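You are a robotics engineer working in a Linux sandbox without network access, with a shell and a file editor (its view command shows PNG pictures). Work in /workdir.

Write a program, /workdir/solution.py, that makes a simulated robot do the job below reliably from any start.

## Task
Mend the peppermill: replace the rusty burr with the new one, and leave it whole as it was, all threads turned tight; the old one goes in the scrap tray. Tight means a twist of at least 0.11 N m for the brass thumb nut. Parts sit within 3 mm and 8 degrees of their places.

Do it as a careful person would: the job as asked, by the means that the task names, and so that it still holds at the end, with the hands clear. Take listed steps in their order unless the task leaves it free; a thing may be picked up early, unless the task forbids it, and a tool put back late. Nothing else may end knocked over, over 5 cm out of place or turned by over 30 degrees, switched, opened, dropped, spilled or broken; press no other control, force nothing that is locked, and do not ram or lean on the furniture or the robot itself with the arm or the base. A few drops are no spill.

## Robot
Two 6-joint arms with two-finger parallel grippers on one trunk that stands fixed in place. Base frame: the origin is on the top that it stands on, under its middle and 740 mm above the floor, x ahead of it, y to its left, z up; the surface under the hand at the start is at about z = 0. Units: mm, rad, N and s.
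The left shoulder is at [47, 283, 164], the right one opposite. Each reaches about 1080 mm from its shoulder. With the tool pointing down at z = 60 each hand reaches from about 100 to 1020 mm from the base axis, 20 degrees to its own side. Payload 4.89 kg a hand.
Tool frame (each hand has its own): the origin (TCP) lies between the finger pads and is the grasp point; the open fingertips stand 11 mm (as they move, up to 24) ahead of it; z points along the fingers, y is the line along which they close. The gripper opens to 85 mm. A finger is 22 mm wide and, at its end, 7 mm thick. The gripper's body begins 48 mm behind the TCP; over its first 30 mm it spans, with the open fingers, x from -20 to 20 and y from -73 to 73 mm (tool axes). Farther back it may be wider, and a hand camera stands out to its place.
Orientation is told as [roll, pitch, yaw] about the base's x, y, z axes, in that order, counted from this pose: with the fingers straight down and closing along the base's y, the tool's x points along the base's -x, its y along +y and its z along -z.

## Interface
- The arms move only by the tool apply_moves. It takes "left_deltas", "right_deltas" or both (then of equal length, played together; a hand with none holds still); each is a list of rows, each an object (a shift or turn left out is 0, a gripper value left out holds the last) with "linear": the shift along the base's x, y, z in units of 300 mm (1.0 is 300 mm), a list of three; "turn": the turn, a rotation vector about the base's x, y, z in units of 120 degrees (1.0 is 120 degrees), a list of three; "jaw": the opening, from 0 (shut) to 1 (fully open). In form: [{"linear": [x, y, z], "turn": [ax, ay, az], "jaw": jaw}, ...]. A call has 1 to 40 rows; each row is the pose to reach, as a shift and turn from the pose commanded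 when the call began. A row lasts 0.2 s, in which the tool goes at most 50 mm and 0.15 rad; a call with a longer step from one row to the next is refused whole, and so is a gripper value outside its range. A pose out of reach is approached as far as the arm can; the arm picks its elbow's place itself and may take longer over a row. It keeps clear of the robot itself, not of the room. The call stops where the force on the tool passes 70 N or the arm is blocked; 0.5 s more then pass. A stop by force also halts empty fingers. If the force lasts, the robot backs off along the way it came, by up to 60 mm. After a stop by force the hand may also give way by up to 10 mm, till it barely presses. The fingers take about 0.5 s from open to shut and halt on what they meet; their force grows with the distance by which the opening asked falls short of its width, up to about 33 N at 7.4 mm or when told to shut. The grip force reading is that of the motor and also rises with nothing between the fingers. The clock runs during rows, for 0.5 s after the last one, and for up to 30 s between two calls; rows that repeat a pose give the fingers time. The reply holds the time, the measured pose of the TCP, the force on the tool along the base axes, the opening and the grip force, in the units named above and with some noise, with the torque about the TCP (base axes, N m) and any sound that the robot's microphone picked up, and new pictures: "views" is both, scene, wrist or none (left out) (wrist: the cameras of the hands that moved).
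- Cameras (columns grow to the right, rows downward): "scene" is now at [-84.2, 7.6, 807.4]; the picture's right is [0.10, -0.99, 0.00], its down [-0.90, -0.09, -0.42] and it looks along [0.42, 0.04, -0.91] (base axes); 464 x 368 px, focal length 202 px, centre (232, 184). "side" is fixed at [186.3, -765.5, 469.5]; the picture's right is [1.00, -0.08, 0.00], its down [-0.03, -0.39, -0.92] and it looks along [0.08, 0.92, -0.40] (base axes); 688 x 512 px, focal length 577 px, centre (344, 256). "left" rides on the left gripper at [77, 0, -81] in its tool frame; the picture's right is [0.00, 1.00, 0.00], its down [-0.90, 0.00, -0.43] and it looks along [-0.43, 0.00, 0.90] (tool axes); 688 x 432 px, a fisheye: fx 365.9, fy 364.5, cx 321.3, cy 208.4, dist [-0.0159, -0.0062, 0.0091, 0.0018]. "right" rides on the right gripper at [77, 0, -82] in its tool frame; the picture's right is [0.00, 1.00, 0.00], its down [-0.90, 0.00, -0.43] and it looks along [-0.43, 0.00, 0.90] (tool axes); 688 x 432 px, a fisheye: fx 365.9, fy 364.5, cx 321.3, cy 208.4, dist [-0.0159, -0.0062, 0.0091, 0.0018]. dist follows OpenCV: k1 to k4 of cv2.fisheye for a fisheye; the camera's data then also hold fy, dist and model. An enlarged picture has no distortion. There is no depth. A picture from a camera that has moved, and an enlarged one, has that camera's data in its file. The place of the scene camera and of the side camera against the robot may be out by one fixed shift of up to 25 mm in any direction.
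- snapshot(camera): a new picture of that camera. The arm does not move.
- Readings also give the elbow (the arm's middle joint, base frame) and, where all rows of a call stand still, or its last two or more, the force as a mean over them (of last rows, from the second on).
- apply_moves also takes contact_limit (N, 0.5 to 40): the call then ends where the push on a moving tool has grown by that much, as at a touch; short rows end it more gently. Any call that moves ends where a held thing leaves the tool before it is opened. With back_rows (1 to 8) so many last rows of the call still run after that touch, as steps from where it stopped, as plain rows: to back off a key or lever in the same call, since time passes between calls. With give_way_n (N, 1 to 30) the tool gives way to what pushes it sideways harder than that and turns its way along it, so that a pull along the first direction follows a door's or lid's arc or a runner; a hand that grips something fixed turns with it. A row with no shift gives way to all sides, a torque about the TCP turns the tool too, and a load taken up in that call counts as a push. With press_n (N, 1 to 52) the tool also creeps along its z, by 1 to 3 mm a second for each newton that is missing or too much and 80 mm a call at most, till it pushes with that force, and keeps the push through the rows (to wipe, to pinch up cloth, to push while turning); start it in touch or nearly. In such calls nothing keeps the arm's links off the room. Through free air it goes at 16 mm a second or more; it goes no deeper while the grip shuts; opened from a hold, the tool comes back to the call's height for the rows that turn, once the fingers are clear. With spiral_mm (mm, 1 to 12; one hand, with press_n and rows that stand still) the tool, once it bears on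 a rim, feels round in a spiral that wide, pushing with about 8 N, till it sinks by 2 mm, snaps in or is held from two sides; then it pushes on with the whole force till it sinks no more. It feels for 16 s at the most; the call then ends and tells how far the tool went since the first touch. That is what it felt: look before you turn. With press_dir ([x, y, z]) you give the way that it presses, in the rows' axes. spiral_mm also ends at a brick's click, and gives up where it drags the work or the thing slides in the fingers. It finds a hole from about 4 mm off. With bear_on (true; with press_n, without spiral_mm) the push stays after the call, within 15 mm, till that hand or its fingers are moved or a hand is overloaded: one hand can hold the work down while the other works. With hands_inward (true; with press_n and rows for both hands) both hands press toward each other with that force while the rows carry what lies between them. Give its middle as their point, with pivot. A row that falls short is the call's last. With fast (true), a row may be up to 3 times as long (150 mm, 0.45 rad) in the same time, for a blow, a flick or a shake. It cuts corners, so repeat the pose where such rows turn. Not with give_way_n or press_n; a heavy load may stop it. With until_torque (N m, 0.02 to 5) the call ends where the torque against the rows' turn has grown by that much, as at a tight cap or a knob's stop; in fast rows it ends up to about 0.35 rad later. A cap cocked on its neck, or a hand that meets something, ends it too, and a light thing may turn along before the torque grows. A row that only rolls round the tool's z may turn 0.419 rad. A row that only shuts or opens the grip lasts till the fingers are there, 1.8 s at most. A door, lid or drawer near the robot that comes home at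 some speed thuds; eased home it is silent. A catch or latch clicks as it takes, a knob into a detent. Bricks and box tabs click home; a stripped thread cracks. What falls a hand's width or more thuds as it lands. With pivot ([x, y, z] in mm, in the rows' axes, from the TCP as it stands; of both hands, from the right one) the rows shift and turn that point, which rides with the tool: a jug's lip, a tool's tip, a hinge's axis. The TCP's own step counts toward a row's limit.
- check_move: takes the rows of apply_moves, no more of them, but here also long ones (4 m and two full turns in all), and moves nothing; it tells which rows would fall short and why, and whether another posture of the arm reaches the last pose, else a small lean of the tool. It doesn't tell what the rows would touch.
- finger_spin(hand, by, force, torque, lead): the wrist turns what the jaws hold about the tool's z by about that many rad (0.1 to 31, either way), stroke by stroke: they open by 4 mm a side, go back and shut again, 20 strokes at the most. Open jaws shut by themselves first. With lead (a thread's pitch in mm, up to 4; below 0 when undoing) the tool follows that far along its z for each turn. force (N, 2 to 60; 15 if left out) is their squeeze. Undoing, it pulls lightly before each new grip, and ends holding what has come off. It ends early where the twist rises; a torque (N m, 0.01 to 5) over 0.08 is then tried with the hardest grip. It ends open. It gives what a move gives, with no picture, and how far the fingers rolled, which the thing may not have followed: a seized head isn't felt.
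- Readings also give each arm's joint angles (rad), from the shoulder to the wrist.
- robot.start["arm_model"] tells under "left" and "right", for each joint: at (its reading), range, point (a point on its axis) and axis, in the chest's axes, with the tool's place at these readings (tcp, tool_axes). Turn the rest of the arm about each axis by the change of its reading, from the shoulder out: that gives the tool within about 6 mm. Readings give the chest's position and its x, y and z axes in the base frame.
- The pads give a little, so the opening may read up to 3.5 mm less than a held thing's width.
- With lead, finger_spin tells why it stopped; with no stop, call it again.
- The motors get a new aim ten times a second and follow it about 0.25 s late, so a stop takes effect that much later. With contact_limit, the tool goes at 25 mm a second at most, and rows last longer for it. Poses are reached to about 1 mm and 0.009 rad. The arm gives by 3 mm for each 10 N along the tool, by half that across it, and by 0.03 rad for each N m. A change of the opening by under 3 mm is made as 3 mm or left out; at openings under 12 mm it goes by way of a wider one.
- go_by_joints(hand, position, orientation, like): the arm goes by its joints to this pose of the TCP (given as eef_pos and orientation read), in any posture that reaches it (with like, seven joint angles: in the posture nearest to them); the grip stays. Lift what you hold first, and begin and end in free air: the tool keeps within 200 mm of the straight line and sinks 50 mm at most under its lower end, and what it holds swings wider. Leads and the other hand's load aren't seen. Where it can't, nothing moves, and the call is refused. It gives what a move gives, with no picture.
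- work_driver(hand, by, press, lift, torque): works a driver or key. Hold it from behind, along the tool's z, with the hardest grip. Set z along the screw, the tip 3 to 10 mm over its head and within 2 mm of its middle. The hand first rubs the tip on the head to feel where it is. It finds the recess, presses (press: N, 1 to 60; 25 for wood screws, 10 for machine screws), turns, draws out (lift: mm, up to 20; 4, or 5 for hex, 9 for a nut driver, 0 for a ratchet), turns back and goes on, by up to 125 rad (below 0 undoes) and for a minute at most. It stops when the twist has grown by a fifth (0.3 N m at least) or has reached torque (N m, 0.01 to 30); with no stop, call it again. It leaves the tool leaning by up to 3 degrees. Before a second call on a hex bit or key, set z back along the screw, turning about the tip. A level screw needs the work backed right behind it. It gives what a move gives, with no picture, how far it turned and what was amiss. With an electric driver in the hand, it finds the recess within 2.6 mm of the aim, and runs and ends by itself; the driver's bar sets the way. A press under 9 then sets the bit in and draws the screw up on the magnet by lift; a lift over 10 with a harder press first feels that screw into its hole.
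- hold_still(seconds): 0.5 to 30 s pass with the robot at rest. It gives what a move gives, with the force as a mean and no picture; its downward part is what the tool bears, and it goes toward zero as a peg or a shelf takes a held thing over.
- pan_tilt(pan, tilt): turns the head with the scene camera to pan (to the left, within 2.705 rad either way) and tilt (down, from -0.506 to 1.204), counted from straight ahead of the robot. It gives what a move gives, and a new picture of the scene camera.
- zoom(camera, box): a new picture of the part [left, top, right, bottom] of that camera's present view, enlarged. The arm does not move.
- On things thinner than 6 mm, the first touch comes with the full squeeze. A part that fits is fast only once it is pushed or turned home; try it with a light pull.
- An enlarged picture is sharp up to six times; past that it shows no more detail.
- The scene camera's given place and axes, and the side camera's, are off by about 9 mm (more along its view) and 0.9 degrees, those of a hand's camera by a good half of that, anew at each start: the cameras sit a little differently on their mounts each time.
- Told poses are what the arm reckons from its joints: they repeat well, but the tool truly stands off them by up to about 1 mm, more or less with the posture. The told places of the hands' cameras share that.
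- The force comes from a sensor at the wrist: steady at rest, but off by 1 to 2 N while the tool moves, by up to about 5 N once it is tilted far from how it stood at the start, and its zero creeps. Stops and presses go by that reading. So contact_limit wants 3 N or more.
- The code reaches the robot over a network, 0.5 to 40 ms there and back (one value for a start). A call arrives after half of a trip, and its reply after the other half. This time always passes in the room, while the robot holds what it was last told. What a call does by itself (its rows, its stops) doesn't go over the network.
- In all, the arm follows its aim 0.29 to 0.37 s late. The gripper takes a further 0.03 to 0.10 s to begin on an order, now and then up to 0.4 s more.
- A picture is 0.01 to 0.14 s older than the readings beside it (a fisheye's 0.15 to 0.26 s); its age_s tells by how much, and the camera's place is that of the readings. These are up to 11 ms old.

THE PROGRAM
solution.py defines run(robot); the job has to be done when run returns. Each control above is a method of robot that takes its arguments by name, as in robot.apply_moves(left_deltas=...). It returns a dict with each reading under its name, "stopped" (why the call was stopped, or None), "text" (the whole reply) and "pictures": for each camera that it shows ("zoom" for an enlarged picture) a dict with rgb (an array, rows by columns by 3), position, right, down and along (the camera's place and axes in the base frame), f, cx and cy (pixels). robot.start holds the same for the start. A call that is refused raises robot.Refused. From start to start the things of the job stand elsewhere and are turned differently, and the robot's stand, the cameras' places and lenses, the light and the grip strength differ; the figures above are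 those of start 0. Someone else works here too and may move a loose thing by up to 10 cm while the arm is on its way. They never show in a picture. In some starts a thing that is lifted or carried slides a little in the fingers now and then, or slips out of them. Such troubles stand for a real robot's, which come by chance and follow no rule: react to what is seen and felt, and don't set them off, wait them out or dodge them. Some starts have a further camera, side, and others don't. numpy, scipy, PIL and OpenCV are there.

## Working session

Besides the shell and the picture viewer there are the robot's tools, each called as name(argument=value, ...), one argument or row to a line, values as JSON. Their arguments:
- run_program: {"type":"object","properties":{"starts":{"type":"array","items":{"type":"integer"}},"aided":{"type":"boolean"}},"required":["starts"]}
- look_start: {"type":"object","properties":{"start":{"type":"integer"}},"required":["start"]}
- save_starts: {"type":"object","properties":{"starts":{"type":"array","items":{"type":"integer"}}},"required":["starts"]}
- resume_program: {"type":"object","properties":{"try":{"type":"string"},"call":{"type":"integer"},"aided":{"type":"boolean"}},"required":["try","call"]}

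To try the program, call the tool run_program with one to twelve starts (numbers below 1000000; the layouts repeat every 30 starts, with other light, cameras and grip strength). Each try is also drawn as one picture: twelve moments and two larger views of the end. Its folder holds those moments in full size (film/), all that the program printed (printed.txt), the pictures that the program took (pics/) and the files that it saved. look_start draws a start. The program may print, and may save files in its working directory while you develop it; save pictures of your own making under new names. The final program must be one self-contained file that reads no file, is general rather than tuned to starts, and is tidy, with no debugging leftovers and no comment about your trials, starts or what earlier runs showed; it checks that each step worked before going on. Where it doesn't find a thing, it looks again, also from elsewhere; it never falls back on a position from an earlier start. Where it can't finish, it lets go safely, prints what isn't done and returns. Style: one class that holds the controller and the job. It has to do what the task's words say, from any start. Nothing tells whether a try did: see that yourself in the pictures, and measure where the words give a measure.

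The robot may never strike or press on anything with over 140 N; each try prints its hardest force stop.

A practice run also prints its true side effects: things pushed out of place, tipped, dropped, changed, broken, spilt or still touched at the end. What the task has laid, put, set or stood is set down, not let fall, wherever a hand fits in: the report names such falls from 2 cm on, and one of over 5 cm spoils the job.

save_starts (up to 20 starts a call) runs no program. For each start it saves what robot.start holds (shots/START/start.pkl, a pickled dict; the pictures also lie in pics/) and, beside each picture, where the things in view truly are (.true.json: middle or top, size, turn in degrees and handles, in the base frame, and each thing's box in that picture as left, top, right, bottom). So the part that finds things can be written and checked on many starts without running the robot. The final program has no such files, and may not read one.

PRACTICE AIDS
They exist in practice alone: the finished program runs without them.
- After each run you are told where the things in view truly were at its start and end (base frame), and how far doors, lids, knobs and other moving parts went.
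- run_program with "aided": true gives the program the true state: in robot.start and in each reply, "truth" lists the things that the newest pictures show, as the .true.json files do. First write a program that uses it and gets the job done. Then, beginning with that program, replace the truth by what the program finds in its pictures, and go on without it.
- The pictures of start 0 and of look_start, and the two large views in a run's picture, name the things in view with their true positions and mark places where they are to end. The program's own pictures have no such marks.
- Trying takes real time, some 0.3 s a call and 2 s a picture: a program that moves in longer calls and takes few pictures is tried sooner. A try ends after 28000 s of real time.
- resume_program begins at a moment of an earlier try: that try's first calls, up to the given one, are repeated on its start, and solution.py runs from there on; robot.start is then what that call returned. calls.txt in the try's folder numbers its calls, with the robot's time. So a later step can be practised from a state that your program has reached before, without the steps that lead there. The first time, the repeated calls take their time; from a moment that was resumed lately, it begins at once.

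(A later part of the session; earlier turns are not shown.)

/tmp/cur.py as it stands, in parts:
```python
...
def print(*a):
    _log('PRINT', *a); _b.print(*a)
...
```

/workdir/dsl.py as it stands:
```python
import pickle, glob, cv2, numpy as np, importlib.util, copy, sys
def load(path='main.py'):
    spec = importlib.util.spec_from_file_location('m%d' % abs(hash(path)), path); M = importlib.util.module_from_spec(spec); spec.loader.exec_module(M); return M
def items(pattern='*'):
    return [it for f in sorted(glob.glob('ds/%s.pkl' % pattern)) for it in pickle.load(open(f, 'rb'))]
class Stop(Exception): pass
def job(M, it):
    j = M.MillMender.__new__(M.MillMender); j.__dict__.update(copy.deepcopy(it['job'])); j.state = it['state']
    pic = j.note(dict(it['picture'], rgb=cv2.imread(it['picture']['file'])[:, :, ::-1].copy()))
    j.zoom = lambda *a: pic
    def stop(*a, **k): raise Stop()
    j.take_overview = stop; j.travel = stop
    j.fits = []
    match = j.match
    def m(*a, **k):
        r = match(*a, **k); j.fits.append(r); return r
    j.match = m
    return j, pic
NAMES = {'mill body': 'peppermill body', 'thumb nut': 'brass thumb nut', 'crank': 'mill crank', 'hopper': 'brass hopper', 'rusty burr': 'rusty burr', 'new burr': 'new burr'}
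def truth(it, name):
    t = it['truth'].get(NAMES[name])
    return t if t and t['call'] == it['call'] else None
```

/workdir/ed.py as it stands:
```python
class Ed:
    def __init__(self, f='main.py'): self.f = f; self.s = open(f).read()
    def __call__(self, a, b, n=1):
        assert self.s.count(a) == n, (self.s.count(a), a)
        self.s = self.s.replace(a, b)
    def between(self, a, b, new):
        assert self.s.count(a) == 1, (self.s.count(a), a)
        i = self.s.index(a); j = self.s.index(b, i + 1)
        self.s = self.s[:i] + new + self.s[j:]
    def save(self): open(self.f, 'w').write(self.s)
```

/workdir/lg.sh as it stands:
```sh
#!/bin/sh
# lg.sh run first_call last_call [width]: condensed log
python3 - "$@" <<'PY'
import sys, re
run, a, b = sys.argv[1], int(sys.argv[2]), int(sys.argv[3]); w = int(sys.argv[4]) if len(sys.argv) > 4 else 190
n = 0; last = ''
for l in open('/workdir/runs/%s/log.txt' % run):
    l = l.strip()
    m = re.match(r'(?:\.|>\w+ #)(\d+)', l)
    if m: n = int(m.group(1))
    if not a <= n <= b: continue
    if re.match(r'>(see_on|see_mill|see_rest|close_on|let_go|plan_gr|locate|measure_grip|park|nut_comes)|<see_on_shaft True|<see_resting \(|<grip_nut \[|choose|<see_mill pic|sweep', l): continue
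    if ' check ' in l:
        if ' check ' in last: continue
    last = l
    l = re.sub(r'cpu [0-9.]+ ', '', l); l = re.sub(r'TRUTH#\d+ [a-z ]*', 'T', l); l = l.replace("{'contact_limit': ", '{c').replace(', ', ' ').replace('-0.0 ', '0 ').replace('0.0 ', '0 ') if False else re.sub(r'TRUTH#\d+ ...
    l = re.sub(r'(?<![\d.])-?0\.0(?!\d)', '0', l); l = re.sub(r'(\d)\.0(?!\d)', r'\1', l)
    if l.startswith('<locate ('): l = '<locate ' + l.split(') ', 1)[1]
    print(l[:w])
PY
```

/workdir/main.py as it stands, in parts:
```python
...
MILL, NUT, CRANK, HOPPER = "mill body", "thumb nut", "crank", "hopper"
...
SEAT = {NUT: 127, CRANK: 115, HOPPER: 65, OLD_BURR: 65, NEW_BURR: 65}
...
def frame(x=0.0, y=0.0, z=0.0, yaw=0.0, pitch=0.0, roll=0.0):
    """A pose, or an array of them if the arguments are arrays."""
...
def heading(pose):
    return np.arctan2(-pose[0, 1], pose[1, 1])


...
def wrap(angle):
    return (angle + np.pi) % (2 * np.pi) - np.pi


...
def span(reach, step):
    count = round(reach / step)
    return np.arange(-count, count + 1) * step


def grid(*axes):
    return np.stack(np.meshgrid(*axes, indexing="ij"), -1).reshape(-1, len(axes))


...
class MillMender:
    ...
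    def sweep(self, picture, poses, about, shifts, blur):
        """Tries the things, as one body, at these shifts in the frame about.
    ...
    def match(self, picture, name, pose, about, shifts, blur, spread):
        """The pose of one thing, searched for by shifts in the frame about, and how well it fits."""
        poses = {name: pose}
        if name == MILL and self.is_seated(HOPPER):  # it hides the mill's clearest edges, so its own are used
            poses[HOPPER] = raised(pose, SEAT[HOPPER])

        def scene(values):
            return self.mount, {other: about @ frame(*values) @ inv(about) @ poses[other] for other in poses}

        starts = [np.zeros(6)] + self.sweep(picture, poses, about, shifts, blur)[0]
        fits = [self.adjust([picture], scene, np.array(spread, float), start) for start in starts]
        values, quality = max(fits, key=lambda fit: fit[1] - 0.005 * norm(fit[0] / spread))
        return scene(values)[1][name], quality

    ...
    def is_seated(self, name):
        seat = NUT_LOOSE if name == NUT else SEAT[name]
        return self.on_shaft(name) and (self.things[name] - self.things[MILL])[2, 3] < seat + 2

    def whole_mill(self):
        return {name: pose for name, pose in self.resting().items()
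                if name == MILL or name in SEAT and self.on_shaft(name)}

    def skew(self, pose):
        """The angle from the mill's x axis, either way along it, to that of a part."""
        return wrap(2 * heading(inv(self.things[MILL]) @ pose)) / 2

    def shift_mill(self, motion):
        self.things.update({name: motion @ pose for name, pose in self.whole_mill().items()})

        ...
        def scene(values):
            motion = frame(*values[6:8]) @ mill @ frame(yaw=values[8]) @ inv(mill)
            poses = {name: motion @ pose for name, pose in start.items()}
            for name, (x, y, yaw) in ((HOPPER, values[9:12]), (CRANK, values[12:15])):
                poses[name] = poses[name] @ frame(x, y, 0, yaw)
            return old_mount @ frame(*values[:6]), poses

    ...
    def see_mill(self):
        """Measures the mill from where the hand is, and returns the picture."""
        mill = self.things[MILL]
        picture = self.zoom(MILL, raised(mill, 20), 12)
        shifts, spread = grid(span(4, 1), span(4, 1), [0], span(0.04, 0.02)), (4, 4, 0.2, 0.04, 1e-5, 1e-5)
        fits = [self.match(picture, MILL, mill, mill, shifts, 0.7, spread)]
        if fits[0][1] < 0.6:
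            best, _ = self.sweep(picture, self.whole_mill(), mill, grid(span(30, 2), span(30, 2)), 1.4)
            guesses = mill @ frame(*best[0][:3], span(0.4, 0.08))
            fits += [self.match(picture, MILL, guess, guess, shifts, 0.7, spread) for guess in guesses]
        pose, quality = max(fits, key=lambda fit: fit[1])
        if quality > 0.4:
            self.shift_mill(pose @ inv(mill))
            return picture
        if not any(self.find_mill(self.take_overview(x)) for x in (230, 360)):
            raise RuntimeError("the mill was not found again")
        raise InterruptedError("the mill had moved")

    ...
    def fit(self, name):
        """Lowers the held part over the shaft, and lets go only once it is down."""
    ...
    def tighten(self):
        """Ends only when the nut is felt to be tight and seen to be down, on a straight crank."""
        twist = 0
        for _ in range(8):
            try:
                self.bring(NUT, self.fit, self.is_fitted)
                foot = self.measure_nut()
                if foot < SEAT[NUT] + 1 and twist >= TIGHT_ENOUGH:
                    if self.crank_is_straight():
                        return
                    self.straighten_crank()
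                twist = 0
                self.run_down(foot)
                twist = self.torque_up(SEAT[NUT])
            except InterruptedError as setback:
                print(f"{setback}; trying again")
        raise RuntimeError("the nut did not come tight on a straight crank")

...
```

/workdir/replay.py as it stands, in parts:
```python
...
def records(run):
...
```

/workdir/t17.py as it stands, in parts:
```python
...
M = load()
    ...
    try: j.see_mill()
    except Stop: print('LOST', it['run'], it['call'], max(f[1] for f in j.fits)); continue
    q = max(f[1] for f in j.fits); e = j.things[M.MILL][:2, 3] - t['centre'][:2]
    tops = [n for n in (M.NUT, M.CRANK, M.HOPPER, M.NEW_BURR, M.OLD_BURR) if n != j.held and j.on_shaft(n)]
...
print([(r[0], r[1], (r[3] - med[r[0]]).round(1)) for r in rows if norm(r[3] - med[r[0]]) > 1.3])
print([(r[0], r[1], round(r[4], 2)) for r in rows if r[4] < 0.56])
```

```bash
cd /workdir && ./lg.sh 045_start105 235 305 | grep -v "^is_part.*True" | cut -c1-220 | head -60
```

```text
.241 t378 {c3.5} [227.6 41.1 117.8] [0 0.005 1.265] F [-0.4 0.4 -0.9] Mz 0.01 gap 58
.242 t379 {c3.5} [227.6 41 117.8] [0 0.005 1.265] F [0 0.6 -1.4] Mz 0.01 gap 58
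match pic#244 hopper [(227.1 40 75.5 | 72.5 0 0) 0.871]
<measure_grip True grip (-0.9 0.1 -42.3 | 0 -0.3 0) T[227 40] yaw -107 tilt 0 z [76 124] | est (227.1 40 75.5 | 72.5 0 0) err [0.1 0]
.245 t386 {'press_n': 6 'spiral_mm': 3 'press_dir': [0 0 -1]} [228 39.8 107.2] [0.003 0.002 1.267] F [-1.7 1 -0.2] Mz -0.01 gap 58 !! stopped in row 5 (right hand): it sank and bears again o
match pic#247 hopper [(227.5 39.2 64.9 | 72.9 0.1 0.2) 0.859]
<measure_grip True grip (-0.7 0.1 -42.3 | 0.3 0.1 0) T[227 39] yaw -107 tilt 0 z [65 113] | est (227.5 39.2 64.9 | 72.9 0.1 0.2) err [0.5 0.2]
.248 t389  [228 39.8 107.2] [0.003 0 1.267] F [-0.3 0 -0.4] Mz 0 gap 85.1
match pic#251 mill body [(227.7 38.9 -0.1 | 72.7 0 0) 0.633]
match pic#251 hopper [(227.7 38.9 64.8 | 72.7 0.1 0) 0.861]
<locate T[227 39] yaw -107 tilt 0 z [65 113] | est (227.7 38.9 64.8 | 72.7 0.1 0) err [0.7 -0.1]
>bring #251 crank fit is_fitted
>pick #251 crank
<plan_grasp (0 0 27 | 0 0 0) cpu 0
.253 t394  [227.6 39.5 199.7] [0.003 0 1.267] F [-0.1 0.4 0.6] Mz -0.01 gap 37.6
.255 t402 {c6} [328.5 -82.7 67.7] [0.003 0.002 1.267] F [-0.2 0.6 1.1] Mz 0.02 gap 37.6
match pic#257 crank [(328.6 -82.8 0.1 | 72.6 0 0) 0.890]
<locate T[319 -112] yaw -107 tilt 0 z [0 30] | est (328.6 -82.8 0.1 | 72.6 0 0) err [0.7 0.6]
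.259 t407 {c6} [329.1 -82.7 27] [0.003 0 1.267] F [-0.1 0.2 0.2] Mz 0.02 gap 37.6
match pic#261 crank [(328.4 -82.9 0.2 | 72.6 0 0) 0.930]
<locate T[319 -112] yaw -107 tilt 0 z [0 30] | est (328.4 -82.9 0.2 | 72.6 0 0) err [0.5 0.5]
.262 t410  [329.1 -82.8 27.1] [0.003 0 1.267] F [-0.1 -0.3 0.4] Mz 0.02 gap 20
.263 t412 {c7} [328.5 -82.9 67.6] [0.003 0 1.267] F [0.2 0.6 -1] Mz 0 gap 20
>fit #263 crank
match pic#267 mill body [(227.8 39.2 0 | 72.7 0 0) 0.625]
match pic#269 crank [(198 95 193.2 | 72.3 0 0) 0.839]
<measure_grip True grip (-0.1 0 -26.8 | -0.3 0 -0.2) T[188 66] yaw -108 tilt 0 z [193 223] | est (198 95 193.2 | 72.3 0 0) err [0.9 0.4]
.271 t423 {c6} [228 39 174.1] [0.003 -0.001 1.276] F [0.4 0.2 0.3] Mz 0.01 gap 20
match pic#273 crank [(227.9 38.6 146.9 | 72.9 -0.1 0) 0.776]
<measure_grip True grip (-0.4 -0.2 -27.2 | -0.2 0 -0.2) T[218 10] yaw -107 tilt 0 z [147 177] | est (227.9 38.6 146.9 | 72.9 -0.1 0) err [1 0]
.280 t433 {c3.5} [227.9 39.6 152.3] [0.005 -0.001 1.276] F [-0.3 0.5 0.1] Mz 0.01 gap 20
match pic#282 crank [(227.8 39.5 125.2 | 72.7 -0.2 0.1) 0.844]
<measure_grip True grip (-0.2 -0.1 -27.1 | -0.4 -0.1 -0.2) T[218 10] yaw -107 tilt 0 z [125 155] | est (227.8 39.5 125.2 | 72.7 -0.2 0.1) err [0.9 0.8]
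.283 t442 {'press_n': 6 'spiral_mm': 3 'press_dir': [0 0 -1]} [226.7 39 142.5] [-0.001 -0.014 1.269] F [2.2 4.3 -1.6] Mz 0.02 gap 20 !! stopped in row 5 (right hand): it sank and bears again
match pic#285 crank [(227 39.3 115.7 | 72.3 -0.9 -0.2) 0.818]
<measure_grip True grip (0 -0.2 -26.9 | -0.5 -0.1 -0.2) T[217 10] yaw -108 tilt 1 z [114 145] | est (227 39.3 115.7 | 72.3 -0.9 -0.2) err [0.9 0.8]
.286 t445  [226.9 38.2 142.3] [-0.001 -0.014 1.269] F [0.3 0.7 0.4] Mz 0.02 gap 37.3
match pic#289 mill body [(227.8 38.9 -0.1 | 72.5 0 0) 0.561]
match pic#289 mill body [(227.8 38.9 -0.1 | 51.2 0 0) 0.515]
match pic#289 mill body [(227.8 38.9 -0.1 | 52.8 0 0) 0.539]
match pic#289 mill body [(227.8 38.9 -0.1 | 59.5 0 0) 0.510]
match pic#289 mill body [(227.8 38.9 -0.1 | 64.1 0 0) 0.515]
match pic#289 mill body [(227.8 38.9 -0.1 | 70.4 0 0) 0.587]
match pic#289 mill body [(227.8 38.9 -0.1 | 72.5 0 0) 0.561]
match pic#289 mill body [(227.8 38.9 -0.1 | 74.2 0 0) 0.608]
match pic#289 mill body [(227.8 38.9 -0.1 | 82.8 0 0) 0.526]
match pic#289 mill body [(227.8 38.9 -0.1 | 86 0 0) 0.500]
match pic#289 mill body [(227.8 38.9 -0.1 | 90.6 0 0) 0.504]
match pic#289 mill body [(227.8 38.9 -0.1 | 92.9 0 0) 0.530]
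match pic#289 crank [(227.2 39 117.3 | 72.5 -2.9 -0.6) 0.816]
<locate T[217 10] yaw -107 tilt 5 z [110 146] | est (227.2 39 117.3 | 72.5 -2.9 -0.6) err [1.1 0.4]
>pick #289 crank
<plan_grasp (0 0 27 | 0 0 0) cpu 0
.291 t455  [226.6 38 199.9] [-0.001 -0.014 1.269] F [0.4 0.4 0.1] Mz -0.01 gap 37.3
match pic#294 mill body [(227.7 38.8 0 | 73.6 0 0) 0.667]
match pic#294 crank [(227.1 38.9 117.4 | 72.4 -2.8 -0.7) 0.772]
<locate T[217 10] yaw -107 tilt 5 z [110 146] | est (227.1 38.9 117.4 | 72.4 -2.8 -0.7) err [1 0.3]
.296 t463 {c6} [226.8 38.5 144.5] [0.002 0.005 1.26] F [0.7 0.4 0.4] Mz 0.03 gap 37.3
.300 t467  [226.8 38.6 144.5] [0.002 0.004 1.26] F [0.3 0.3 0.3] Mz 0.02 gap 20
.301 t470 {c7} [226.6 38.2 219.3] [0.002 0.005 1.26] F [0.7 0 -0.5] Mz -0.02 gap 20
```

```bash
cd /workdir && cat ds/b.log | tail -8; (OMP_NUM_THREADS=1 nohup python3 mkds.py $(ls runs | grep "^045_start[0-9]*$") > ds/a.log 2>&1 &); python3 - <<'EOF'
from ed import Ed
rep = Ed()
rep.between('        poses = {name: pose}\n        if name == MILL', '        fits = [self.adjust', '''        def scene(values):
            return self.mount, {name: about @ frame(*values) @ inv(about) @ pose}

        starts = [np.zeros(6)] + self.sweep(picture, {name: pose}, about, shifts, blur)[0]
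''')
rep.between('        shifts, spread = grid(span(4, 1), span(4, 1), [0], span(0.04, 0.02))', '        if not any(self.find_mill', '''        for reach, step, turn, needed in ((4, 0.5, 0, 0.55), (30, 1, 0.4, 0.38)):
            best, _ = self.sweep(picture, self.whole_mill(), mill, grid(span(reach, step), span(reach, step)), step)
            shifts, spread = grid([0], [0], [0], span(0.04, 0.02)), (2, 2, 0.2, 0.04, 1e-5, 1e-5)
            pose, quality = max((self.match(picture, MILL, guess, guess, shifts, 0.7, spread)
                                 for guess in mill @ frame(*best[0][:3], span(turn, 0.08))), key=lambda fit: fit[1])
            if quality > needed:
                self.shift_mill(pose @ inv(mill))
                return picture
''')
rep('[2, 3] < seat + 2\n', '[2, 3] < seat + 3.2\n')
rep('if foot < SEAT[NUT] + 1 and twist', 'if foot < SEAT[NUT] + 2.5 and twist')
rep.save()
EOF
sed -i 's/if r\[4\] < 0.56/if r[4] < 0.55/' t17.py; time python3 t17.py '044*'
```

```text
043_start84 56
043_start85 120
043_start86 50
043_start87 53
043_start88 51
043_start89 51
043_start90 52
043_start92 55
NOT SEEN 044_start101 241 new burr 0.7 {'name': 'new burr', 'centre': [464.0, -109.0, 79.0], 'size': [32.0, 32.0, 27.0], 'yaw': -94.0, 'tilt': 0, 'foot_top_z': [65.0, 92.0], 'call': 241}
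LOST 044_start94 246 0.5356392493614783
False 41 err [0.23 0.94 2.25] q [0.42 0.64 0.78] q part [0.59 0.62 0.66] dz [-0.73 -0.52  1.83  2.19]
True 117 err [0.25 0.88 1.92] q [0.46 0.57 0.73] q part [0.54 0.7  0.86] dz [-0.87 -0.17  0.44  0.62]
[('044_start101', 241, array([0.1, 2.3])), ('044_start97', 273, array([-0.9,  1.7]))]
[('044_start101', 241, np.float64(0.42)), ('044_start97', 273, np.float64(0.46)), ('044_start97', 342, np.float64(0.47))]
real	1m17.806s
user	1m15.119s
sys	0m0.890s
```

```bash
cd /workdir && ./lg.sh 045_start106 95 135 | grep -v "^match.*0\.[0-3][0-9][0-9]\]" | cut -c1-220 | head -40; echo; ./lg.sh 045_start107 160 200 | grep -v "^match.*0\.[0-3][0-9][0-9]\]" | cut -c1-320 | head -40
```

```text
.95 t171  [400 90.1 30.1] [0 -0.007 2.25] F [-1.1 -0.2 0.9] Mz 0.01 gap 41.6
match pic#98 thumb nut [(400.3 89.9 0 | 128.9 0 0) 0.977]
is_part thumb nut True q 0.98 col 1.00 rg 0.09 bg -0.92 g -0.31
<locate T[401 89] yaw -6 tilt 0 z [0 19] | est (400.3 89.9 0 | 128.9 0 0) err [-0.7 0.9]
>bring #98 crank park is_parked
>pick #98 crank
<plan_grasp (0 0 27 | 0 0 0) cpu 0
.100 t175  [399.6 89.5 61.1] [0 -0.007 2.25] F [0.2 0 0] Mz -0.02 gap 37.7
match pic#103 mill body [(279.3 -8.5 -0.1 | 128.9 0 0) 0.784]
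match pic#103 crank [(279.2 -8.5 116.7 | 128.7 -3.7 -0.1) 0.826]
is_part crank True q 0.83 col 1.00 rg -0.17 bg 0.22 g -0.94
<locate T[299 -33] yaw -51 tilt 5 z [109 146] | est (279.2 -8.5 116.7 | 128.7 -3.7 -0.1) err [-1.1 1.1]
.105 t183 {c6} [278.8 -8.3 143.8] [-0.002 -0.004 2.241] F [-1.2 0.2 0.2] Mz 0.01 gap 37.7
.106 t184  [278.8 -8.2 143.7] [-0.002 -0.004 2.241] F [-1.4 0.2 0.7] Mz 0.02 gap 20
.107 t188 {c7} [278.5 -8.7 217] [-0.002 -0.004 2.241] F [-0.5 -0.3 0.5] Mz -0.02 gap 0 !! heard: thud stopped in row 10 (right hand): the held thing left the tool; the commanded pose is now 
<pick RAISED InterruptedError('the crank slipped out of the fingers')
PRINT the crank slipped out of the fingers; trying again
>search #107 crank
.108 t189  [278.5 -8.7 216.8] [-0.002 -0.004 2.241] F [-0.4 0 0.4] Mz -0.02 gap 85.3
is_part crank False q 0.17 col 0.00 rg 0.18 bg -0.57 g -0.56
is_part crank False q 0.21 col 0.00 rg 0.27 bg -0.40 g -1.14
<see_on_shaft False cpu 0.6
match pic#113 mill body [(278.8 -8.2 -0.1 | 128.9 0 0) 0.882]
is_part crank False q 0.18 col 0.00 rg 0.13 bg -0.89 g -0.23
is_part crank False q 0.21 col 0.00 rg 0.29 bg -0.44 g -1.05
<see_on_shaft False cpu 0.5
is_part crank False q 0.16 col 0.58 rg 0.01 bg -0.02 g 0.22
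is_part crank False q 0.16 col 0.58 rg 0.00 bg -0.03 g 0.23
<see_on_shaft False cpu 0.6
match pic#118 mill body [(278.7 -8.2 -0.2 | 128.7 0 0) 0.752]
is_part crank False q 0.18 col 0.50 rg -0.00 bg -0.04 g 0.25
is_part crank False q 0.18 col 0.50 rg -0.01 bg -0.04 g 0.25
<see_on_shaft False cpu 0.5
>scan #118 crank [278.85 -9.07] 0.550
is_part crank False q 0.23 col 0.00 rg 0.07 bg -0.00 g -0.26
is_part crank False q 0.27 col 0.00 rg 0.07 bg -0.06 g -0.12
match pic#127 crank [(218 -13.2 80.2 | 127.5 15.5 -180) 0.529]
match pic#127 crank [(219.1 -12.3 80.2 | 125.5 15.5 180) 0.422]
match pic#127 crank [(259.5 -64.6 80.2 | -49.5 15.4 -180) 0.478]
match pic#127 crank [(254.4 -67 74.8 | -50.7 0 -90) 0.406]

.162 t281 {c6} [210.3 244.4 42] [-0.003 0.016 1.525] F [0.4 -0.2 -0.7] Mz 0.03 gap 30.8
.163 t283 {c3} [210.3 244.8 36.6] [-0.003 0.014 1.525] F [1 -0.6 -0.3] Mz 0.04 gap 30.8
.164 t284  [210.3 244.8 36.6] [-0.003 0.014 1.525] F [0.8 -0.1 -0.3] Mz 0.03 gap 48.4
<set_down RAISED InterruptedError('the arm did not get where it was sent')
<scrap RAISED InterruptedError('the arm did not get where it was sent')
PRINT the arm did not get where it was sent; trying again
>bring #165 new burr fit is_fitted
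>pick #165 new burr
.166 check 6 right hand would fall short: row 1 2 3 4 5 6 (row 1: the arm would meet the other arm; short by 151 mm and 0 rad; no clear posture reaches the last pose from here; it does with 
```

```bash
cd /workdir && python3 - <<'EOF'
from ed import Ed
rep = Ed()
rep.between('        for reach, step, turn, needed in ((4, 0.5', '        if not any(self.find_mill', '''
        def scene(values):
            poses = {MILL: mill @ frame(*values[:4])}
            if self.is_seated(HOPPER):  # it hides the mill's clearest edges, so its own have to serve
                poses[HOPPER] = poses[MILL] @ frame(*values[4:], SEAT[HOPPER], self.skew(self.things[HOPPER]))
            return self.mount, poses

        unmoved, spread = np.zeros(6), np.array([4, 4, 0.2, 0.04, 0.3, 0.3])
        shifts = grid(span(4, 1), span(4, 1), [0], span(0.04, 0.02))
        starts, _ = self.sweep(picture, scene(unmoved)[1], mill, shifts, 0.7)
        fits = [self.adjust([picture], scene, spread, start) for start in [unmoved] + starts]
        if max(quality for _, quality in fits) < 0.7:
            starts, _ = self.sweep(picture, self.whole_mill(), mill, grid(span(30, 2), span(30, 2)), 1.4)
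            fits += [self.adjust([picture], scene, spread, starts[0] + [0, 0, 0, yaw, 0, 0]) for yaw in span(0.4, 0.04)]
        values, quality = max(fits, key=lambda fit: fit[1] - 0.005 * norm(fit[0] / spread))
        if quality > 0.42:
            self.shift_mill(scene(values)[1][MILL] @ inv(mill))
            return picture
''')
rep.save()
EOF
python3 - <<'EOF'
s = open('/workdir/dsl.py').read()
s = s.replace("    j.match = m\n", """    j.match = m
    adjust = j.adjust; j.adj = []
    def ad(*a, **k):
        r = adjust(*a, **k); j.adj.append(r); return r
    j.adjust = ad
""")
open('/workdir/dsl.py', 'w').write(s)
s = open('/workdir/t17.py').read()
s = s.replace("max(f[1] for f in j.fits)); continue", "max(f[1] for f in j.adj)); continue").replace("    q = max(f[1] for f in j.fits);", "    dy = np.degrees(M.wrap(M.heading(j.things[M.MILL]) + np.pi - np.radians(t['yaw'])))\n    if abs(dy) > 1.2: print('YAW', it['run'], it['call'], dy)\n    q = max(f[1] for f in j.adj);")
open('/workdir/t17.py', 'w').write(s)
EOF
time python3 t17.py '04[34]*'
```

```text
LOST 043_start84 247 0.11244335741099745
LOST 043_start84 263 0.1024589444616158
LOST 043_start84 279 0.10419243959645133
LOST 043_start84 295 0.10306489098932325
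LOST 043_start84 311 0.10736479389068743
LOST 043_start84 327 0.10395582190387326
LOST 043_start84 343 0.10042081684826716
LOST 043_start84 359 0.09470371082068631
LOST 043_start84 375 0.09680350910533558
LOST 043_start84 391 0.10512296826231714
LOST 043_start84 407 0.10458953163840554
LOST 043_start84 423 0.10534945797158159
LOST 043_start84 439 0.10490315581021244
LOST 043_start84 455 0.10734887791974512
NOT SEEN 044_start101 241 new burr 0.5555555555555556 {'name': 'new burr', 'centre': [464.0, -109.0, 79.0], 'size': [32.0, 32.0, 27.0], 'yaw': -94.0, 'tilt': 0, 'foot_top_z': [65.0, 92.0], 'call': 241}
YAW 044_start97 289 -179.45125896223843
YAW 044_start97 307 -179.46002649759518
YAW 044_start97 325 -179.48583203236257
YAW 044_start97 342 -179.7348025487159
YAW 044_start97 346 -179.59005479744727
YAW 044_start97 413 -179.84625876843216
YAW 044_start97 415 -179.8468579127654
False 84 err [0.24 0.71 0.85] q [0.51 0.64 0.79] q part [0.55 0.56 0.65] dz [-1.2  -0.35  2.09  2.52]
True 226 err [0.24 0.8  1.16] q [0.66 0.68 0.82] q part [0.59 0.78 0.86] dz [-0.62 -0.13  0.61  1.04]
[]
[('043_start84', 231, np.float64(0.52)), ('044_start101', 241, np.float64(0.51))]
real	4m32.041s
user	4m25.935s
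sys	0m1.465s
```

```bash
cd /workdir && python3 - <<'EOF'
import replay
recs = replay.records('045_start107')
for i in range(152, 170):
    n, kw, r = recs[i]
    print(i, n, kw, r.get('right_eef_pos'), r.get('right_orientation'), r.get('right_joint angles'), r.get('right_elbow'), r.get('stopped'), r['text'][:400].replace('\n', ' ') if n in('check_move',) or i == 165 else '')
print(recs[0][2]['left_eef_pos'], recs[0][2]['left_joint angles'])
EOF
ls runs/045_start107/film
```

```text
152 apply_moves {} [277.0, -75.1, 97.4] [0.0, 0.002, 1.426] [0.675, -0.04, 0.0, 2.3, 2.257, 1.571, -0.75] [41.9, -425.0, 589.0] None 
153 apply_moves {'contact_limit': 7} [276.9, -75.8, 172.6] [0.0, 0.002, 1.426] [0.674, -0.164, 0.0, 2.178, 2.012, 1.573, -0.752] [2.0, -458.1, 583.0] None 
154 apply_moves {} [230.5, 221.4, 279.6] [0.0, -0.002, 1.112] [1.108, 0.384, 0.0, 1.281, 1.667, 1.571, -0.005] [124.9, -274.2, 557.8] None 
155 hold_still {'seconds': 0.6} [230.7, 221.2, 279.7] [-0.002, -0.003, 1.112] [1.108, 0.384, 0.0, 1.281, 1.667, 1.573, -0.005] [125.0, -275.1, 557.9] None 
156 snapshot {'camera': 'right'} None None None None None 
157 check_move {} None None None None None every row is in reach
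158 apply_moves {} [209.9, 244.2, 199.5] [-0.004, 0.012, 1.526] [1.154, 0.468, 0.0, 1.361, 1.82, 1.58, -0.372] [131.0, -242.2, 542.9] None 
159 apply_moves {'contact_limit': 6} [210.4, 244.5, 83.5] [-0.003, 0.014, 1.525] [1.154, 0.574, 0.0, 1.515, 2.077, 1.58, -0.372] [146.9, -206.0, 520.9] None 
160 hold_still {'seconds': 0.6} [210.4, 244.4, 83.5] [-0.003, 0.014, 1.525] [1.154, 0.574, 0.0, 1.515, 2.077, 1.58, -0.372] [146.9, -206.0, 520.9] None 
161 zoom {'camera': 'right', 'box': [244, 188, 392, 336]} None None None None None 
162 apply_moves {'contact_limit': 6} [210.3, 244.4, 42.0] [-0.003, 0.016, 1.525] [1.154, 0.627, 0.0, 1.55, 2.162, 1.58, -0.372] [155.0, -188.9, 508.1] None 
163 apply_moves {'contact_limit': 3} [210.3, 244.8, 36.6] [-0.003, 0.014, 1.525] [1.154, 0.634, 0.0, 1.553, 2.175, 1.58, -0.372] [156.0, -187.1, 507.0] stopped in row 6 (right hand): the force on the tool changed by as much as was asked; the commanded pose now lies on the row's line, as far along as the tool got 
164 apply_moves {} [210.3, 244.8, 36.6] [-0.003, 0.014, 1.525] [1.154, 0.634, 0.0, 1.553, 2.175, 1.58, -0.372] [156.0, -187.1, 506.1] None 
165 apply_moves {} [209.7, 244.8, 69.0] [-0.003, 0.014, 1.525] [1.155, 0.592, 0.0, 1.527, 2.107, 1.58, -0.37] [149.0, -200.0, 517.0] None head pan, tilt: [-0.112, 1.117]
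166 check_move {} None None None None None right hand would fall short: row 1, 2, 3, 4, 5, 6 (row 1: the arm would meet the other arm; short by 151.0 mm and 0.0 rad; no clear posture reaches the last pose from here; it does with the tool turned by [-0.262, 0.07, 0.0] rad about the base axes)
167 check_move {} None None None None None right hand would fall short: row 1, 3, 4, 5, 6, 7 (row 1: the arm would meet the other arm; short by 151.0 mm and 0.0 rad; no clear posture reaches the last pose from here; it does with the tool turned by [-0.367, 0.367, 0.0] rad about the base axes)
168 check_move {} None None None None None right hand would fall short: row 1, 2, 3, 4, 5, 6 (row 1: the arm would meet the other arm; short by 151.0 mm and 0.0 rad; no clear posture reaches the last pose from here; it does with the tool turned by [-0.454, 0.262, 0.0] rad about the base axes)
169 check_move {} None None None None None right hand would fall short: row 1, 4, 5, 6, 7, 8 (row 1: the arm would meet the other arm; short by 151.0 mm and 0.0 rad; no clear posture reaches the last pose from here; it does with the tool turned by [-0.454, 0.262, 0.0] rad about the base axes)
[559.5, 35.8, 338.8] [0.442, 0.297, 0.0, 1.248, 1.545, 1.571, 0.442]
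00_0s.png
01_29s.png
02_65s.png
03_88s.png
04_126s.png
05_164s.png
06_235s.png
07_292s.png
08_402s.png
09_499s.png
10_656s.png
11_713s.png
```

View /workdir/runs/045_start107/film.png

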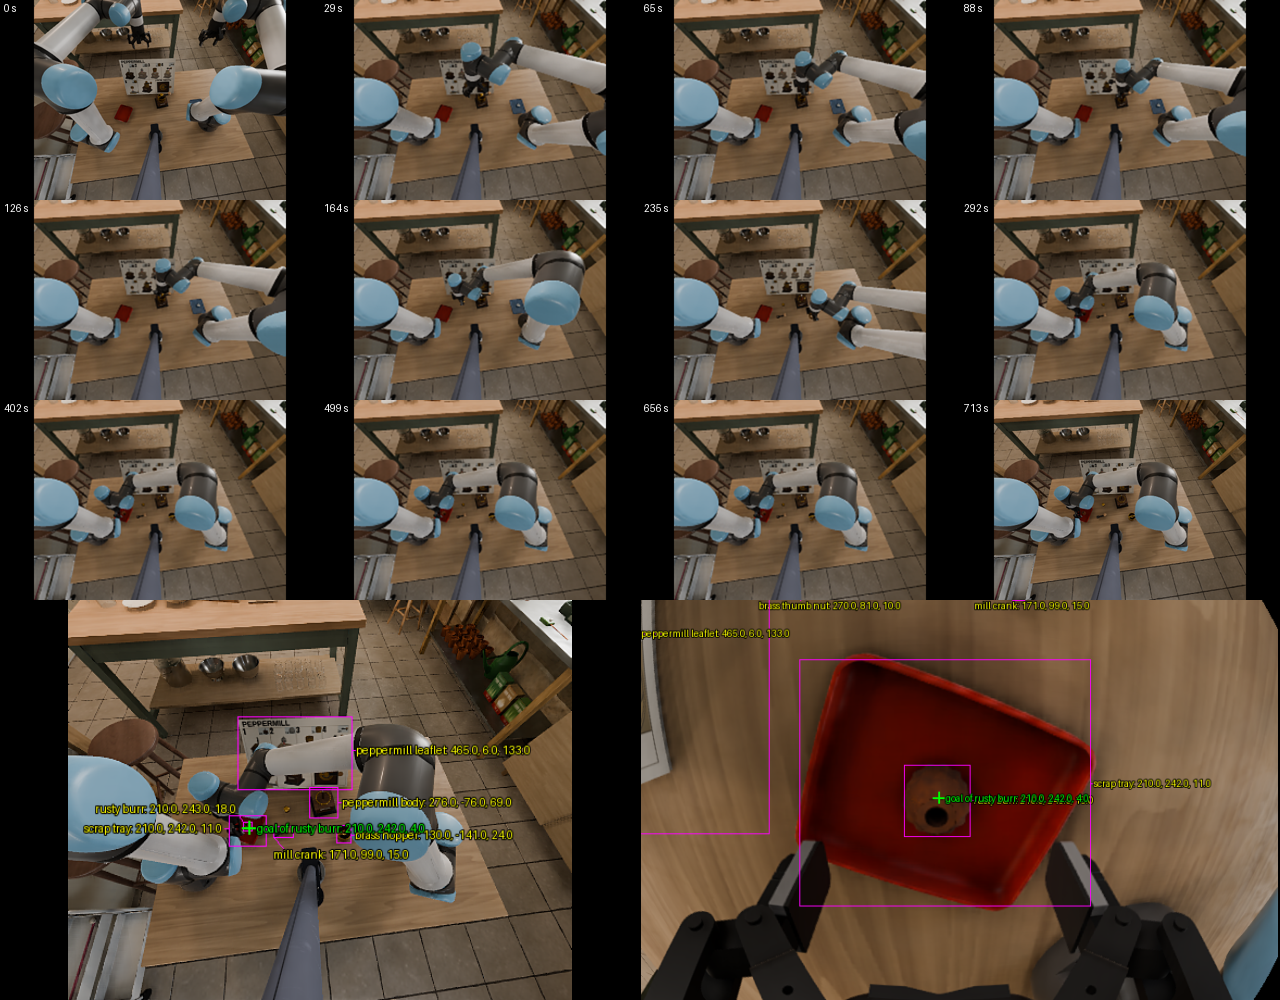

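```bash
cd /workdir && cat > solution.py <<'EOF'
def run(robot):
    def chk(label, *rows):
        print(label, robot.check_move(right_deltas=[dict({"linear": [v / 300 for v in r[:3]]}, **({"jaw": r[3]} if len(r) > 3 else {})) for r in rows])["text"][:150])
    for jaw in (None, 0, 0.36, 0.57, 1):
        j = () if jaw is None else (jaw,)
        chk("up jaw %s" % jaw, (0, 0, 0, *j), (0, 0, 150, *j))
    for d in (3, 6, 12, 25):
        for dx, dy in ((1, 0), (0, -1), (.7, -.7)):
            chk("side %s" % ((d * dx, d * dy),), (d * dx, d * dy, 0), (d * dx, d * dy, 150))
    for jaw in (1, 0.36, 0):
        robot.apply_moves(right_deltas=[{"jaw": jaw}])
        for d in (-20, -10, -5, 0, 5, 10, 20):
            chk("really at %s, dx %s" % (jaw, d), (d, 0, 0), (d, 0, 150))
EOF
```

```text
(no output)
```

resume_program(
  try="045_start107",
  call=165,
)

```text
start 107: the program ran to its end; ended at 290 s after 41 calls; force stops 0; side effects: none; picture: runs/046_start107/film.png
truly, at the start (base frame, mm): peppermill body middle [277.0, -76.0, 69.0], turned -83.0 degrees; new burr middle [203.0, -376.0, 19.0], turned -90.0 degrees; brass hopper middle [277.0, -76.0, 89.0], turned -83.0 degrees; mill crank middle [280.0, -107.0, 130.0], turned -83.0 degrees; brass thumb nut middle [277.0, -76.0, 137.0], turned -83.0 degrees; rusty burr middle [277.0, -76.0, 79.0], turned -83.0 degrees; mill scrap top [210.0, 242.0, 4.0], turned -113.0 degrees; peppermill leaflet middle [465.0, 6.0, 133.0], turned -94.0 degrees
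truly, at the end (base frame, mm): peppermill body middle [276.0, -76.0, 69.0], turned -83.0 degrees; new burr middle [203.0, -376.0, 19.0], turned -90.0 degrees; brass hopper middle [130.0, -141.0, 24.0], turned -83.0 degrees; mill crank middle [171.0, 99.0, 15.0], turned -83.0 degrees; brass thumb nut middle [270.0, 81.0, 10.0], turned -66.0 degrees; rusty burr middle [210.0, 243.0, 18.0], turned -77.0 degrees; mill scrap top [210.0, 242.0, 4.0], turned -113.0 degrees; scrap tray middle [210.0, 242.0, 11.0], turned -113.0 degrees; peppermill leaflet middle [465.0, 6.0, 133.0], turned -94.0 degrees
h
side (2.0999999999999996, -2.0999999999999996) every row is in reach
side (6, 0) every row is in reach
side (0, -6) every row is in reach
side (4.199999999999999, -4.199999999999999) every row is in reach
side (12, 0) every row is in reach
side (0, -12) every row is in reach
side (8.399999999999999, -8.399999999999999) every row is in reach
side (25, 0) every row is in reach
side (0, -25) every row is in reach
side (17.5, -17.5) every row is in reach
really at 1, dx -20 right hand would fall short: row 1, 2 (row 1: the arm would meet the other arm; short by 20.0 mm and 0.0 rad; no clear posture reaches the last pose f
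really at 1, dx -10 right hand would fall short: row 1, 2 (row 1: the arm would meet the other arm; short by 10.0 mm and 0.0 rad; another posture of the arm reaches the l
really at 1, dx -5 right hand would fall short: row 1, 2 (row 1: the arm would meet the other arm; short by 4.0 mm and 0.0 rad; another posture of the arm reaches the la
really at 1, dx 0 right hand would fall short: row 2 (row 2: the arm would meet the other arm; short by 145.0 mm and 0.0 rad; another posture of the arm reaches the las
really at 1, dx 5 every row is in reach
really at 1, dx 10 every row is in reach
really at 1, dx 20 every row is in reach
really at 0.36, dx -20 right hand would fall short: row 1, 2 (row 1: the arm would meet the other arm; short by 18.0 mm and 0.0 rad; another posture of the arm reaches the l
really at 0.36, dx -10 right hand would fall short: row 1, 2 (row 1: the arm would meet the other arm; short by 8.0 mm and 0.0 rad; another posture of the arm reaches the la
really at 0.36, dx -5 right hand would fall short: row 2 (row 2: the arm would meet the other arm; short by 150.0 mm and 0.0 rad; another posture of the arm reaches the las
really at 0.36, dx 0 every row is in reach
really at 0.36, dx 5 every row is in reach
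really at 0.36, dx 10 every row is in reach
really at 0.36, dx 20 every row is in reach
really at 0, dx -20 right hand would fall short: row 1, 2 (row 1: the arm would meet the other arm; short by 11.0 mm and 0.0 rad; another posture of the arm reaches the l
really at 0, dx -10 right hand would fall short: row 2 (row 2: the arm would meet the other arm; short by 149.0 mm and 0.0 rad; another posture of the arm reaches the las
really at 0, dx -5 every row is in reach
really at 0, dx 0 every row is in reach
really at 0, dx 5 every row is in reach
really at 0, dx 10 every row is in reach
really at 0, dx 20 every row is in reach
```

```bash
cd /workdir && head -9 runs/046_start107/printed.txt | cut -c1-170; ./lg.sh 045_start106 118 215 | grep -E "^>scan|is_part|^match.*0\.[5-9][0-9][0-9]\]" | cut -c1-160 | head -70
```

```text
up jaw None right hand would fall short: row 2 (row 2: the arm would meet the other arm; short by 150.0 mm and 0.0 rad; another posture of the arm reaches the las
up jaw 0 right hand would fall short: row 2 (row 2: the arm would meet the other arm; short by 150.0 mm and 0.0 rad; another posture of the arm reaches the las
up jaw 0.36 right hand would fall short: row 2 (row 2: the arm would meet the other arm; short by 150.0 mm and 0.0 rad; another posture of the arm reaches the las
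up jaw 0.57 right hand would fall short: row 2 (row 2: the arm would meet the other arm; short by 150.0 mm and 0.0 rad; another posture of the arm reaches the las
up jaw 1 right hand would fall short: row 2 (row 2: the arm would meet the other arm; short by 150.0 mm and 0.0 rad; another posture of the arm reaches the las
side (3, 0) every row is in reach
side (0, -3) every row is in reach
side (2.0999999999999996, -2.0999999999999996) every row is in reach
side (6, 0) every row is in reach
is_part crank False q 0.18 col 0.50 rg -0.00 bg -0.04 g 0.25
is_part crank False q 0.18 col 0.50 rg -0.01 bg -0.04 g 0.25
>scan #118 crank [278.85 -9.07] 0.550
is_part crank False q 0.23 col 0.00 rg 0.07 bg -0.00 g -0.26
is_part crank False q 0.27 col 0.00 rg 0.07 bg -0.06 g -0.12
match pic#127 crank [(218 -13.2 80.2 | 127.5 15.5 -180) 0.529]
is_part crank True q 0.53 col 1.00 rg -0.19 bg 0.26 g -1.09
is_part crank False q 0.36 col 0.00 rg 0.10 bg -0.01 g -0.45
>scan #135 crank [190 -110] 0.550
is_part crank False q 0.28 col 0.58 rg -0.41 bg 0.48 g -0.71
is_part crank False q 0.29 col 1.00 rg -0.46 bg 0.47 g -0.11
is_part crank False q 0.25 col 0.00 rg 0.13 bg -1.16 g 0.03
is_part crank False q 0.37 col 0.00 rg 0.09 bg -0.02 g -0.47
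>scan #146 crank [190 110] 0.550
is_part crank False q 0.31 col 0.00 rg 0.54 bg 0.03 g -0.98
is_part crank False q 0.39 col 1.00 rg -0.18 bg 0.24 g -0.88
is_part crank False q 0.31 col 0.00 rg 1.18 bg -0.11 g -1.09
is_part crank False q 0.36 col 0.00 rg 1.14 bg -0.06 g -1.13
>scan #157 crank [390 -110] 0.550
is_part crank True q 0.45 col 1.00 rg -0.16 bg 0.19 g 0.39
is_part crank False q 0.21 col 1.00 rg -0.07 bg 0.09 g 0.23
is_part crank True q 0.47 col 1.00 rg -0.15 bg 0.18 g 0.33
is_part crank False q 0.39 col 0.25 rg -0.07 bg -0.02 g 0.00
>scan #180 crank [390 110] 0.550
is_part crank False q 0.34 col 0.00 rg 1.17 bg -0.08 g -1.07
is_part crank False q 0.38 col 0.17 rg -0.05 bg -0.04 g 0.03
is_part crank False q 0.32 col 0.00 rg 1.25 bg -0.19 g -1.20
is_part crank False q 0.28 col 0.00 rg 1.14 bg -0.10 g -1.14
>scan #191 crank [190 -330] 0.550
is_part crank False q 0.19 col 1.00 rg -0.22 bg 0.25 g 0.02
is_part crank False q 0.27 col 0.75 rg -0.01 bg -0.00 g 0.00
is_part crank False q 0.22 col 1.00 rg -0.12 bg 0.18 g -0.03
is_part crank False q 0.21 col 1.00 rg -0.28 bg 0.25 g -1.53
>scan #202 crank [390 -330] 0.550
is_part crank True q 0.44 col 1.00 rg -0.17 bg 0.24 g -1.24
is_part crank True q 0.46 col 1.00 rg -0.19 bg 0.26 g -1.21
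```

View /workdir/runs/045_start106/film.png

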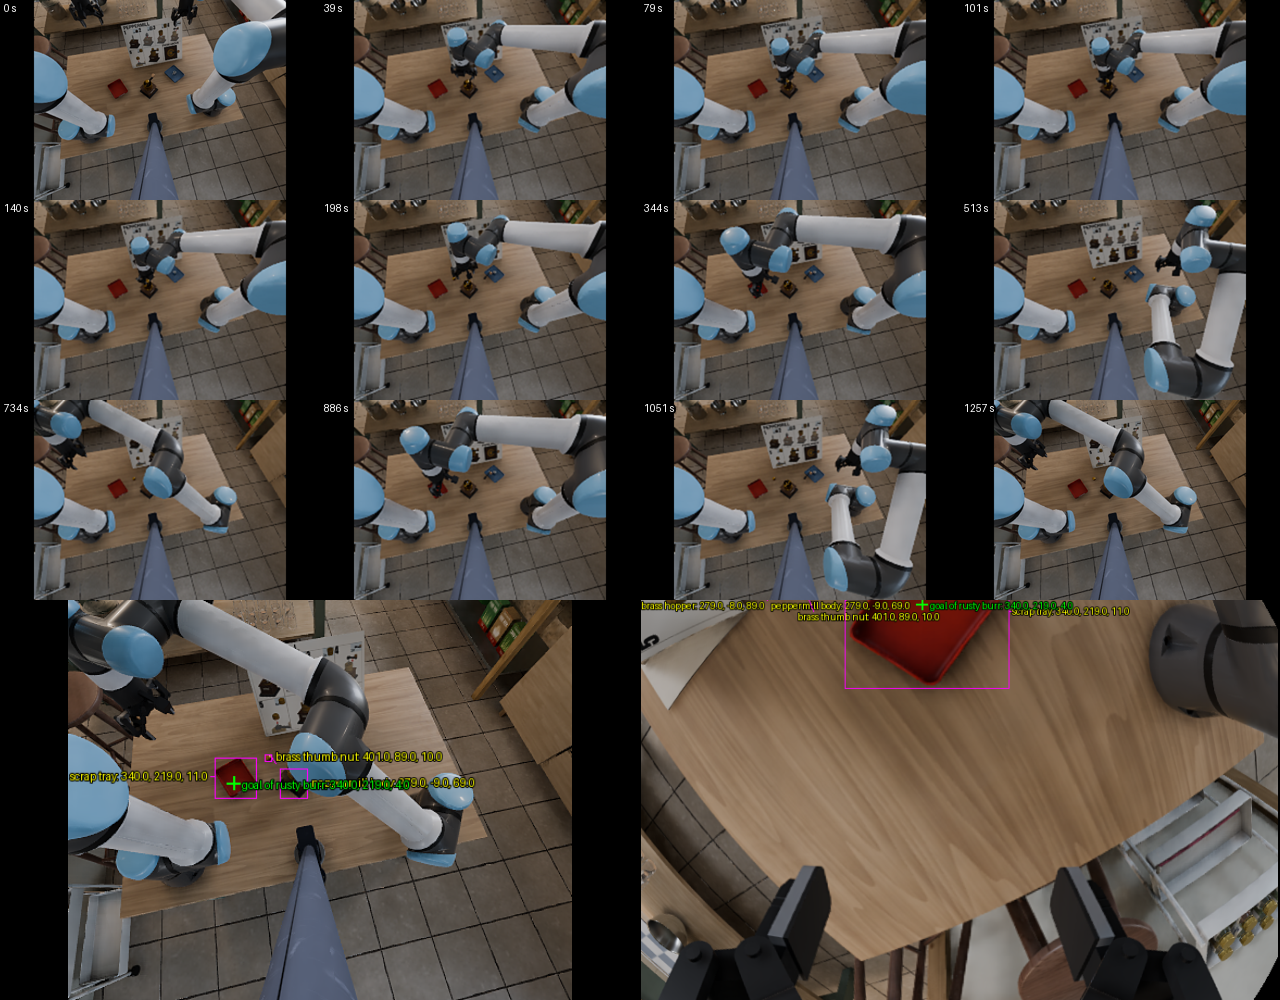

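```bash
cd /workdir && python3 - <<'EOF'
import replay
recs = replay.records('045_start106')
for i in list(range(120, 182)) + list(range(202, 235)):
    n, kw, r = recs[i]
    if r['pictures']:
        t = [t for t in r.get('truth') or [] if t['name'] == 'mill crank']
        print(i, n, recs[i-1][2].get('right_eef_pos'), list(r['pictures'].values())[0].get('file').split('/')[-1], [(x['centre'], x['yaw'], x['tilt'], x['foot_top_z']) for x in t])
EOF
```

```text
121 snapshot [279.0, -8.8, 290.2] 149_right.png [([369.0, -178.0, 15.0], -48.0, 120, [-10.0, 40.0])]
123 zoom [279.0, -8.8, 290.2] 152_zoom.png [([369.0, -178.0, 15.0], -48.0, 120, [-10.0, 40.0])]
125 zoom [279.0, -8.8, 290.2] 154_zoom.png [([369.0, -178.0, 15.0], -48.0, 120, [-10.0, 40.0])]
127 zoom [279.0, -8.8, 290.2] 157_zoom.png [([369.0, -178.0, 15.0], -48.0, 120, [-10.0, 40.0])]
132 zoom [248.6, -34.3, 185.4] 162_zoom.png [([369.0, -178.0, 15.0], -48.0, 120, [-10.0, 40.0])]
135 zoom [279.4, -9.3, 290.0] 166_zoom.png [([369.0, -178.0, 15.0], -48.0, 120, [-10.0, 40.0])]
138 snapshot [190.0, -109.9, 289.9] 169_right.png [([369.0, -178.0, 15.0], -48.0, 120, [-10.0, 40.0])]
140 zoom [190.0, -109.9, 289.9] 172_zoom.png [([369.0, -178.0, 15.0], -48.0, 120, [-10.0, 40.0])]
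142 zoom [190.0, -109.9, 289.9] 174_zoom.png [([369.0, -178.0, 15.0], -48.0, 120, [-10.0, 40.0])]
144 zoom [190.0, -109.9, 289.9] 176_zoom.png [([369.0, -178.0, 15.0], -48.0, 120, [-10.0, 40.0])]
146 zoom [190.0, -109.9, 289.9] 179_zoom.png [([369.0, -178.0, 15.0], -48.0, 120, [-10.0, 40.0])]
149 snapshot [189.7, 110.2, 289.7] 182_right.png [([369.0, -178.0, 15.0], -48.0, 120, [-10.0, 40.0])]
151 zoom [189.7, 110.2, 289.6] 185_zoom.png [([369.0, -178.0, 15.0], -48.0, 120, [-10.0, 40.0])]
153 zoom [189.7, 110.2, 289.7] 187_zoom.png [([369.0, -178.0, 15.0], -48.0, 120, [-10.0, 40.0])]
155 zoom [189.7, 110.2, 289.6] 189_zoom.png [([369.0, -178.0, 15.0], -48.0, 120, [-10.0, 40.0])]
157 zoom [189.7, 110.2, 289.6] 192_zoom.png [([369.0, -178.0, 15.0], -48.0, 120, [-10.0, 40.0])]
160 snapshot [389.8, -109.9, 289.8] 195_right.png [([369.0, -178.0, 15.0], -48.0, 120, [-10.0, 40.0])]
162 zoom [389.8, -109.9, 289.8] 198_zoom.png [([369.0, -178.0, 15.0], -48.0, 120, [-10.0, 40.0])]
167 zoom [510.2, -255.4, 120.4] 203_zoom.png [([369.0, -178.0, 15.0], -48.0, 120, [-10.0, 40.0])]
170 zoom [389.9, -109.7, 289.9] 207_zoom.png [([369.0, -178.0, 15.0], -48.0, 120, [-10.0, 40.0])]
172 zoom [389.9, -109.7, 289.9] 209_zoom.png [([369.0, -178.0, 15.0], -48.0, 120, [-10.0, 40.0])]
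177 zoom [507.3, -232.5, 120.6] 214_zoom.png [([369.0, -178.0, 15.0], -48.0, 120, [-10.0, 40.0])]
180 zoom [390.1, -110.1, 290.2] 218_zoom.png [([369.0, -178.0, 15.0], -48.0, 120, [-10.0, 40.0])]
202 zoom [189.7, -329.6, 290.1] 243_zoom.png [([369.0, -178.0, 15.0], -48.0, 120, [-10.0, 40.0])]
205 snapshot [390.4, -330.1, 290.0] 246_right.png [([369.0, -178.0, 15.0], -48.0, 120, [-10.0, 40.0])]
207 zoom [390.4, -330.1, 290.0] 249_zoom.png [([369.0, -178.0, 15.0], -48.0, 120, [-10.0, 40.0])]
212 zoom [507.8, -232.4, 120.0] 254_zoom.png [([369.0, -178.0, 15.0], -48.0, 120, [-10.0, 40.0])]
215 zoom [389.8, -329.8, 289.9] 257_zoom.png [([369.0, -178.0, 15.0], -48.0, 120, [-10.0, 40.0])]
220 zoom [507.7, -252.1, 120.0] 263_zoom.png [([369.0, -178.0, 15.0], -48.0, 120, [-10.0, 40.0])]
223 zoom [389.8, -329.5, 289.7] 266_zoom.png [([369.0, -178.0, 15.0], -48.0, 120, [-10.0, 40.0])]
228 zoom [507.8, -209.5, 120.5] 271_zoom.png [([369.0, -178.0, 15.0], -48.0, 120, [-10.0, 40.0])]
231 zoom [390.7, -329.9, 290.1] 274_zoom.png [([369.0, -178.0, 15.0], -48.0, 120, [-10.0, 40.0])]
```

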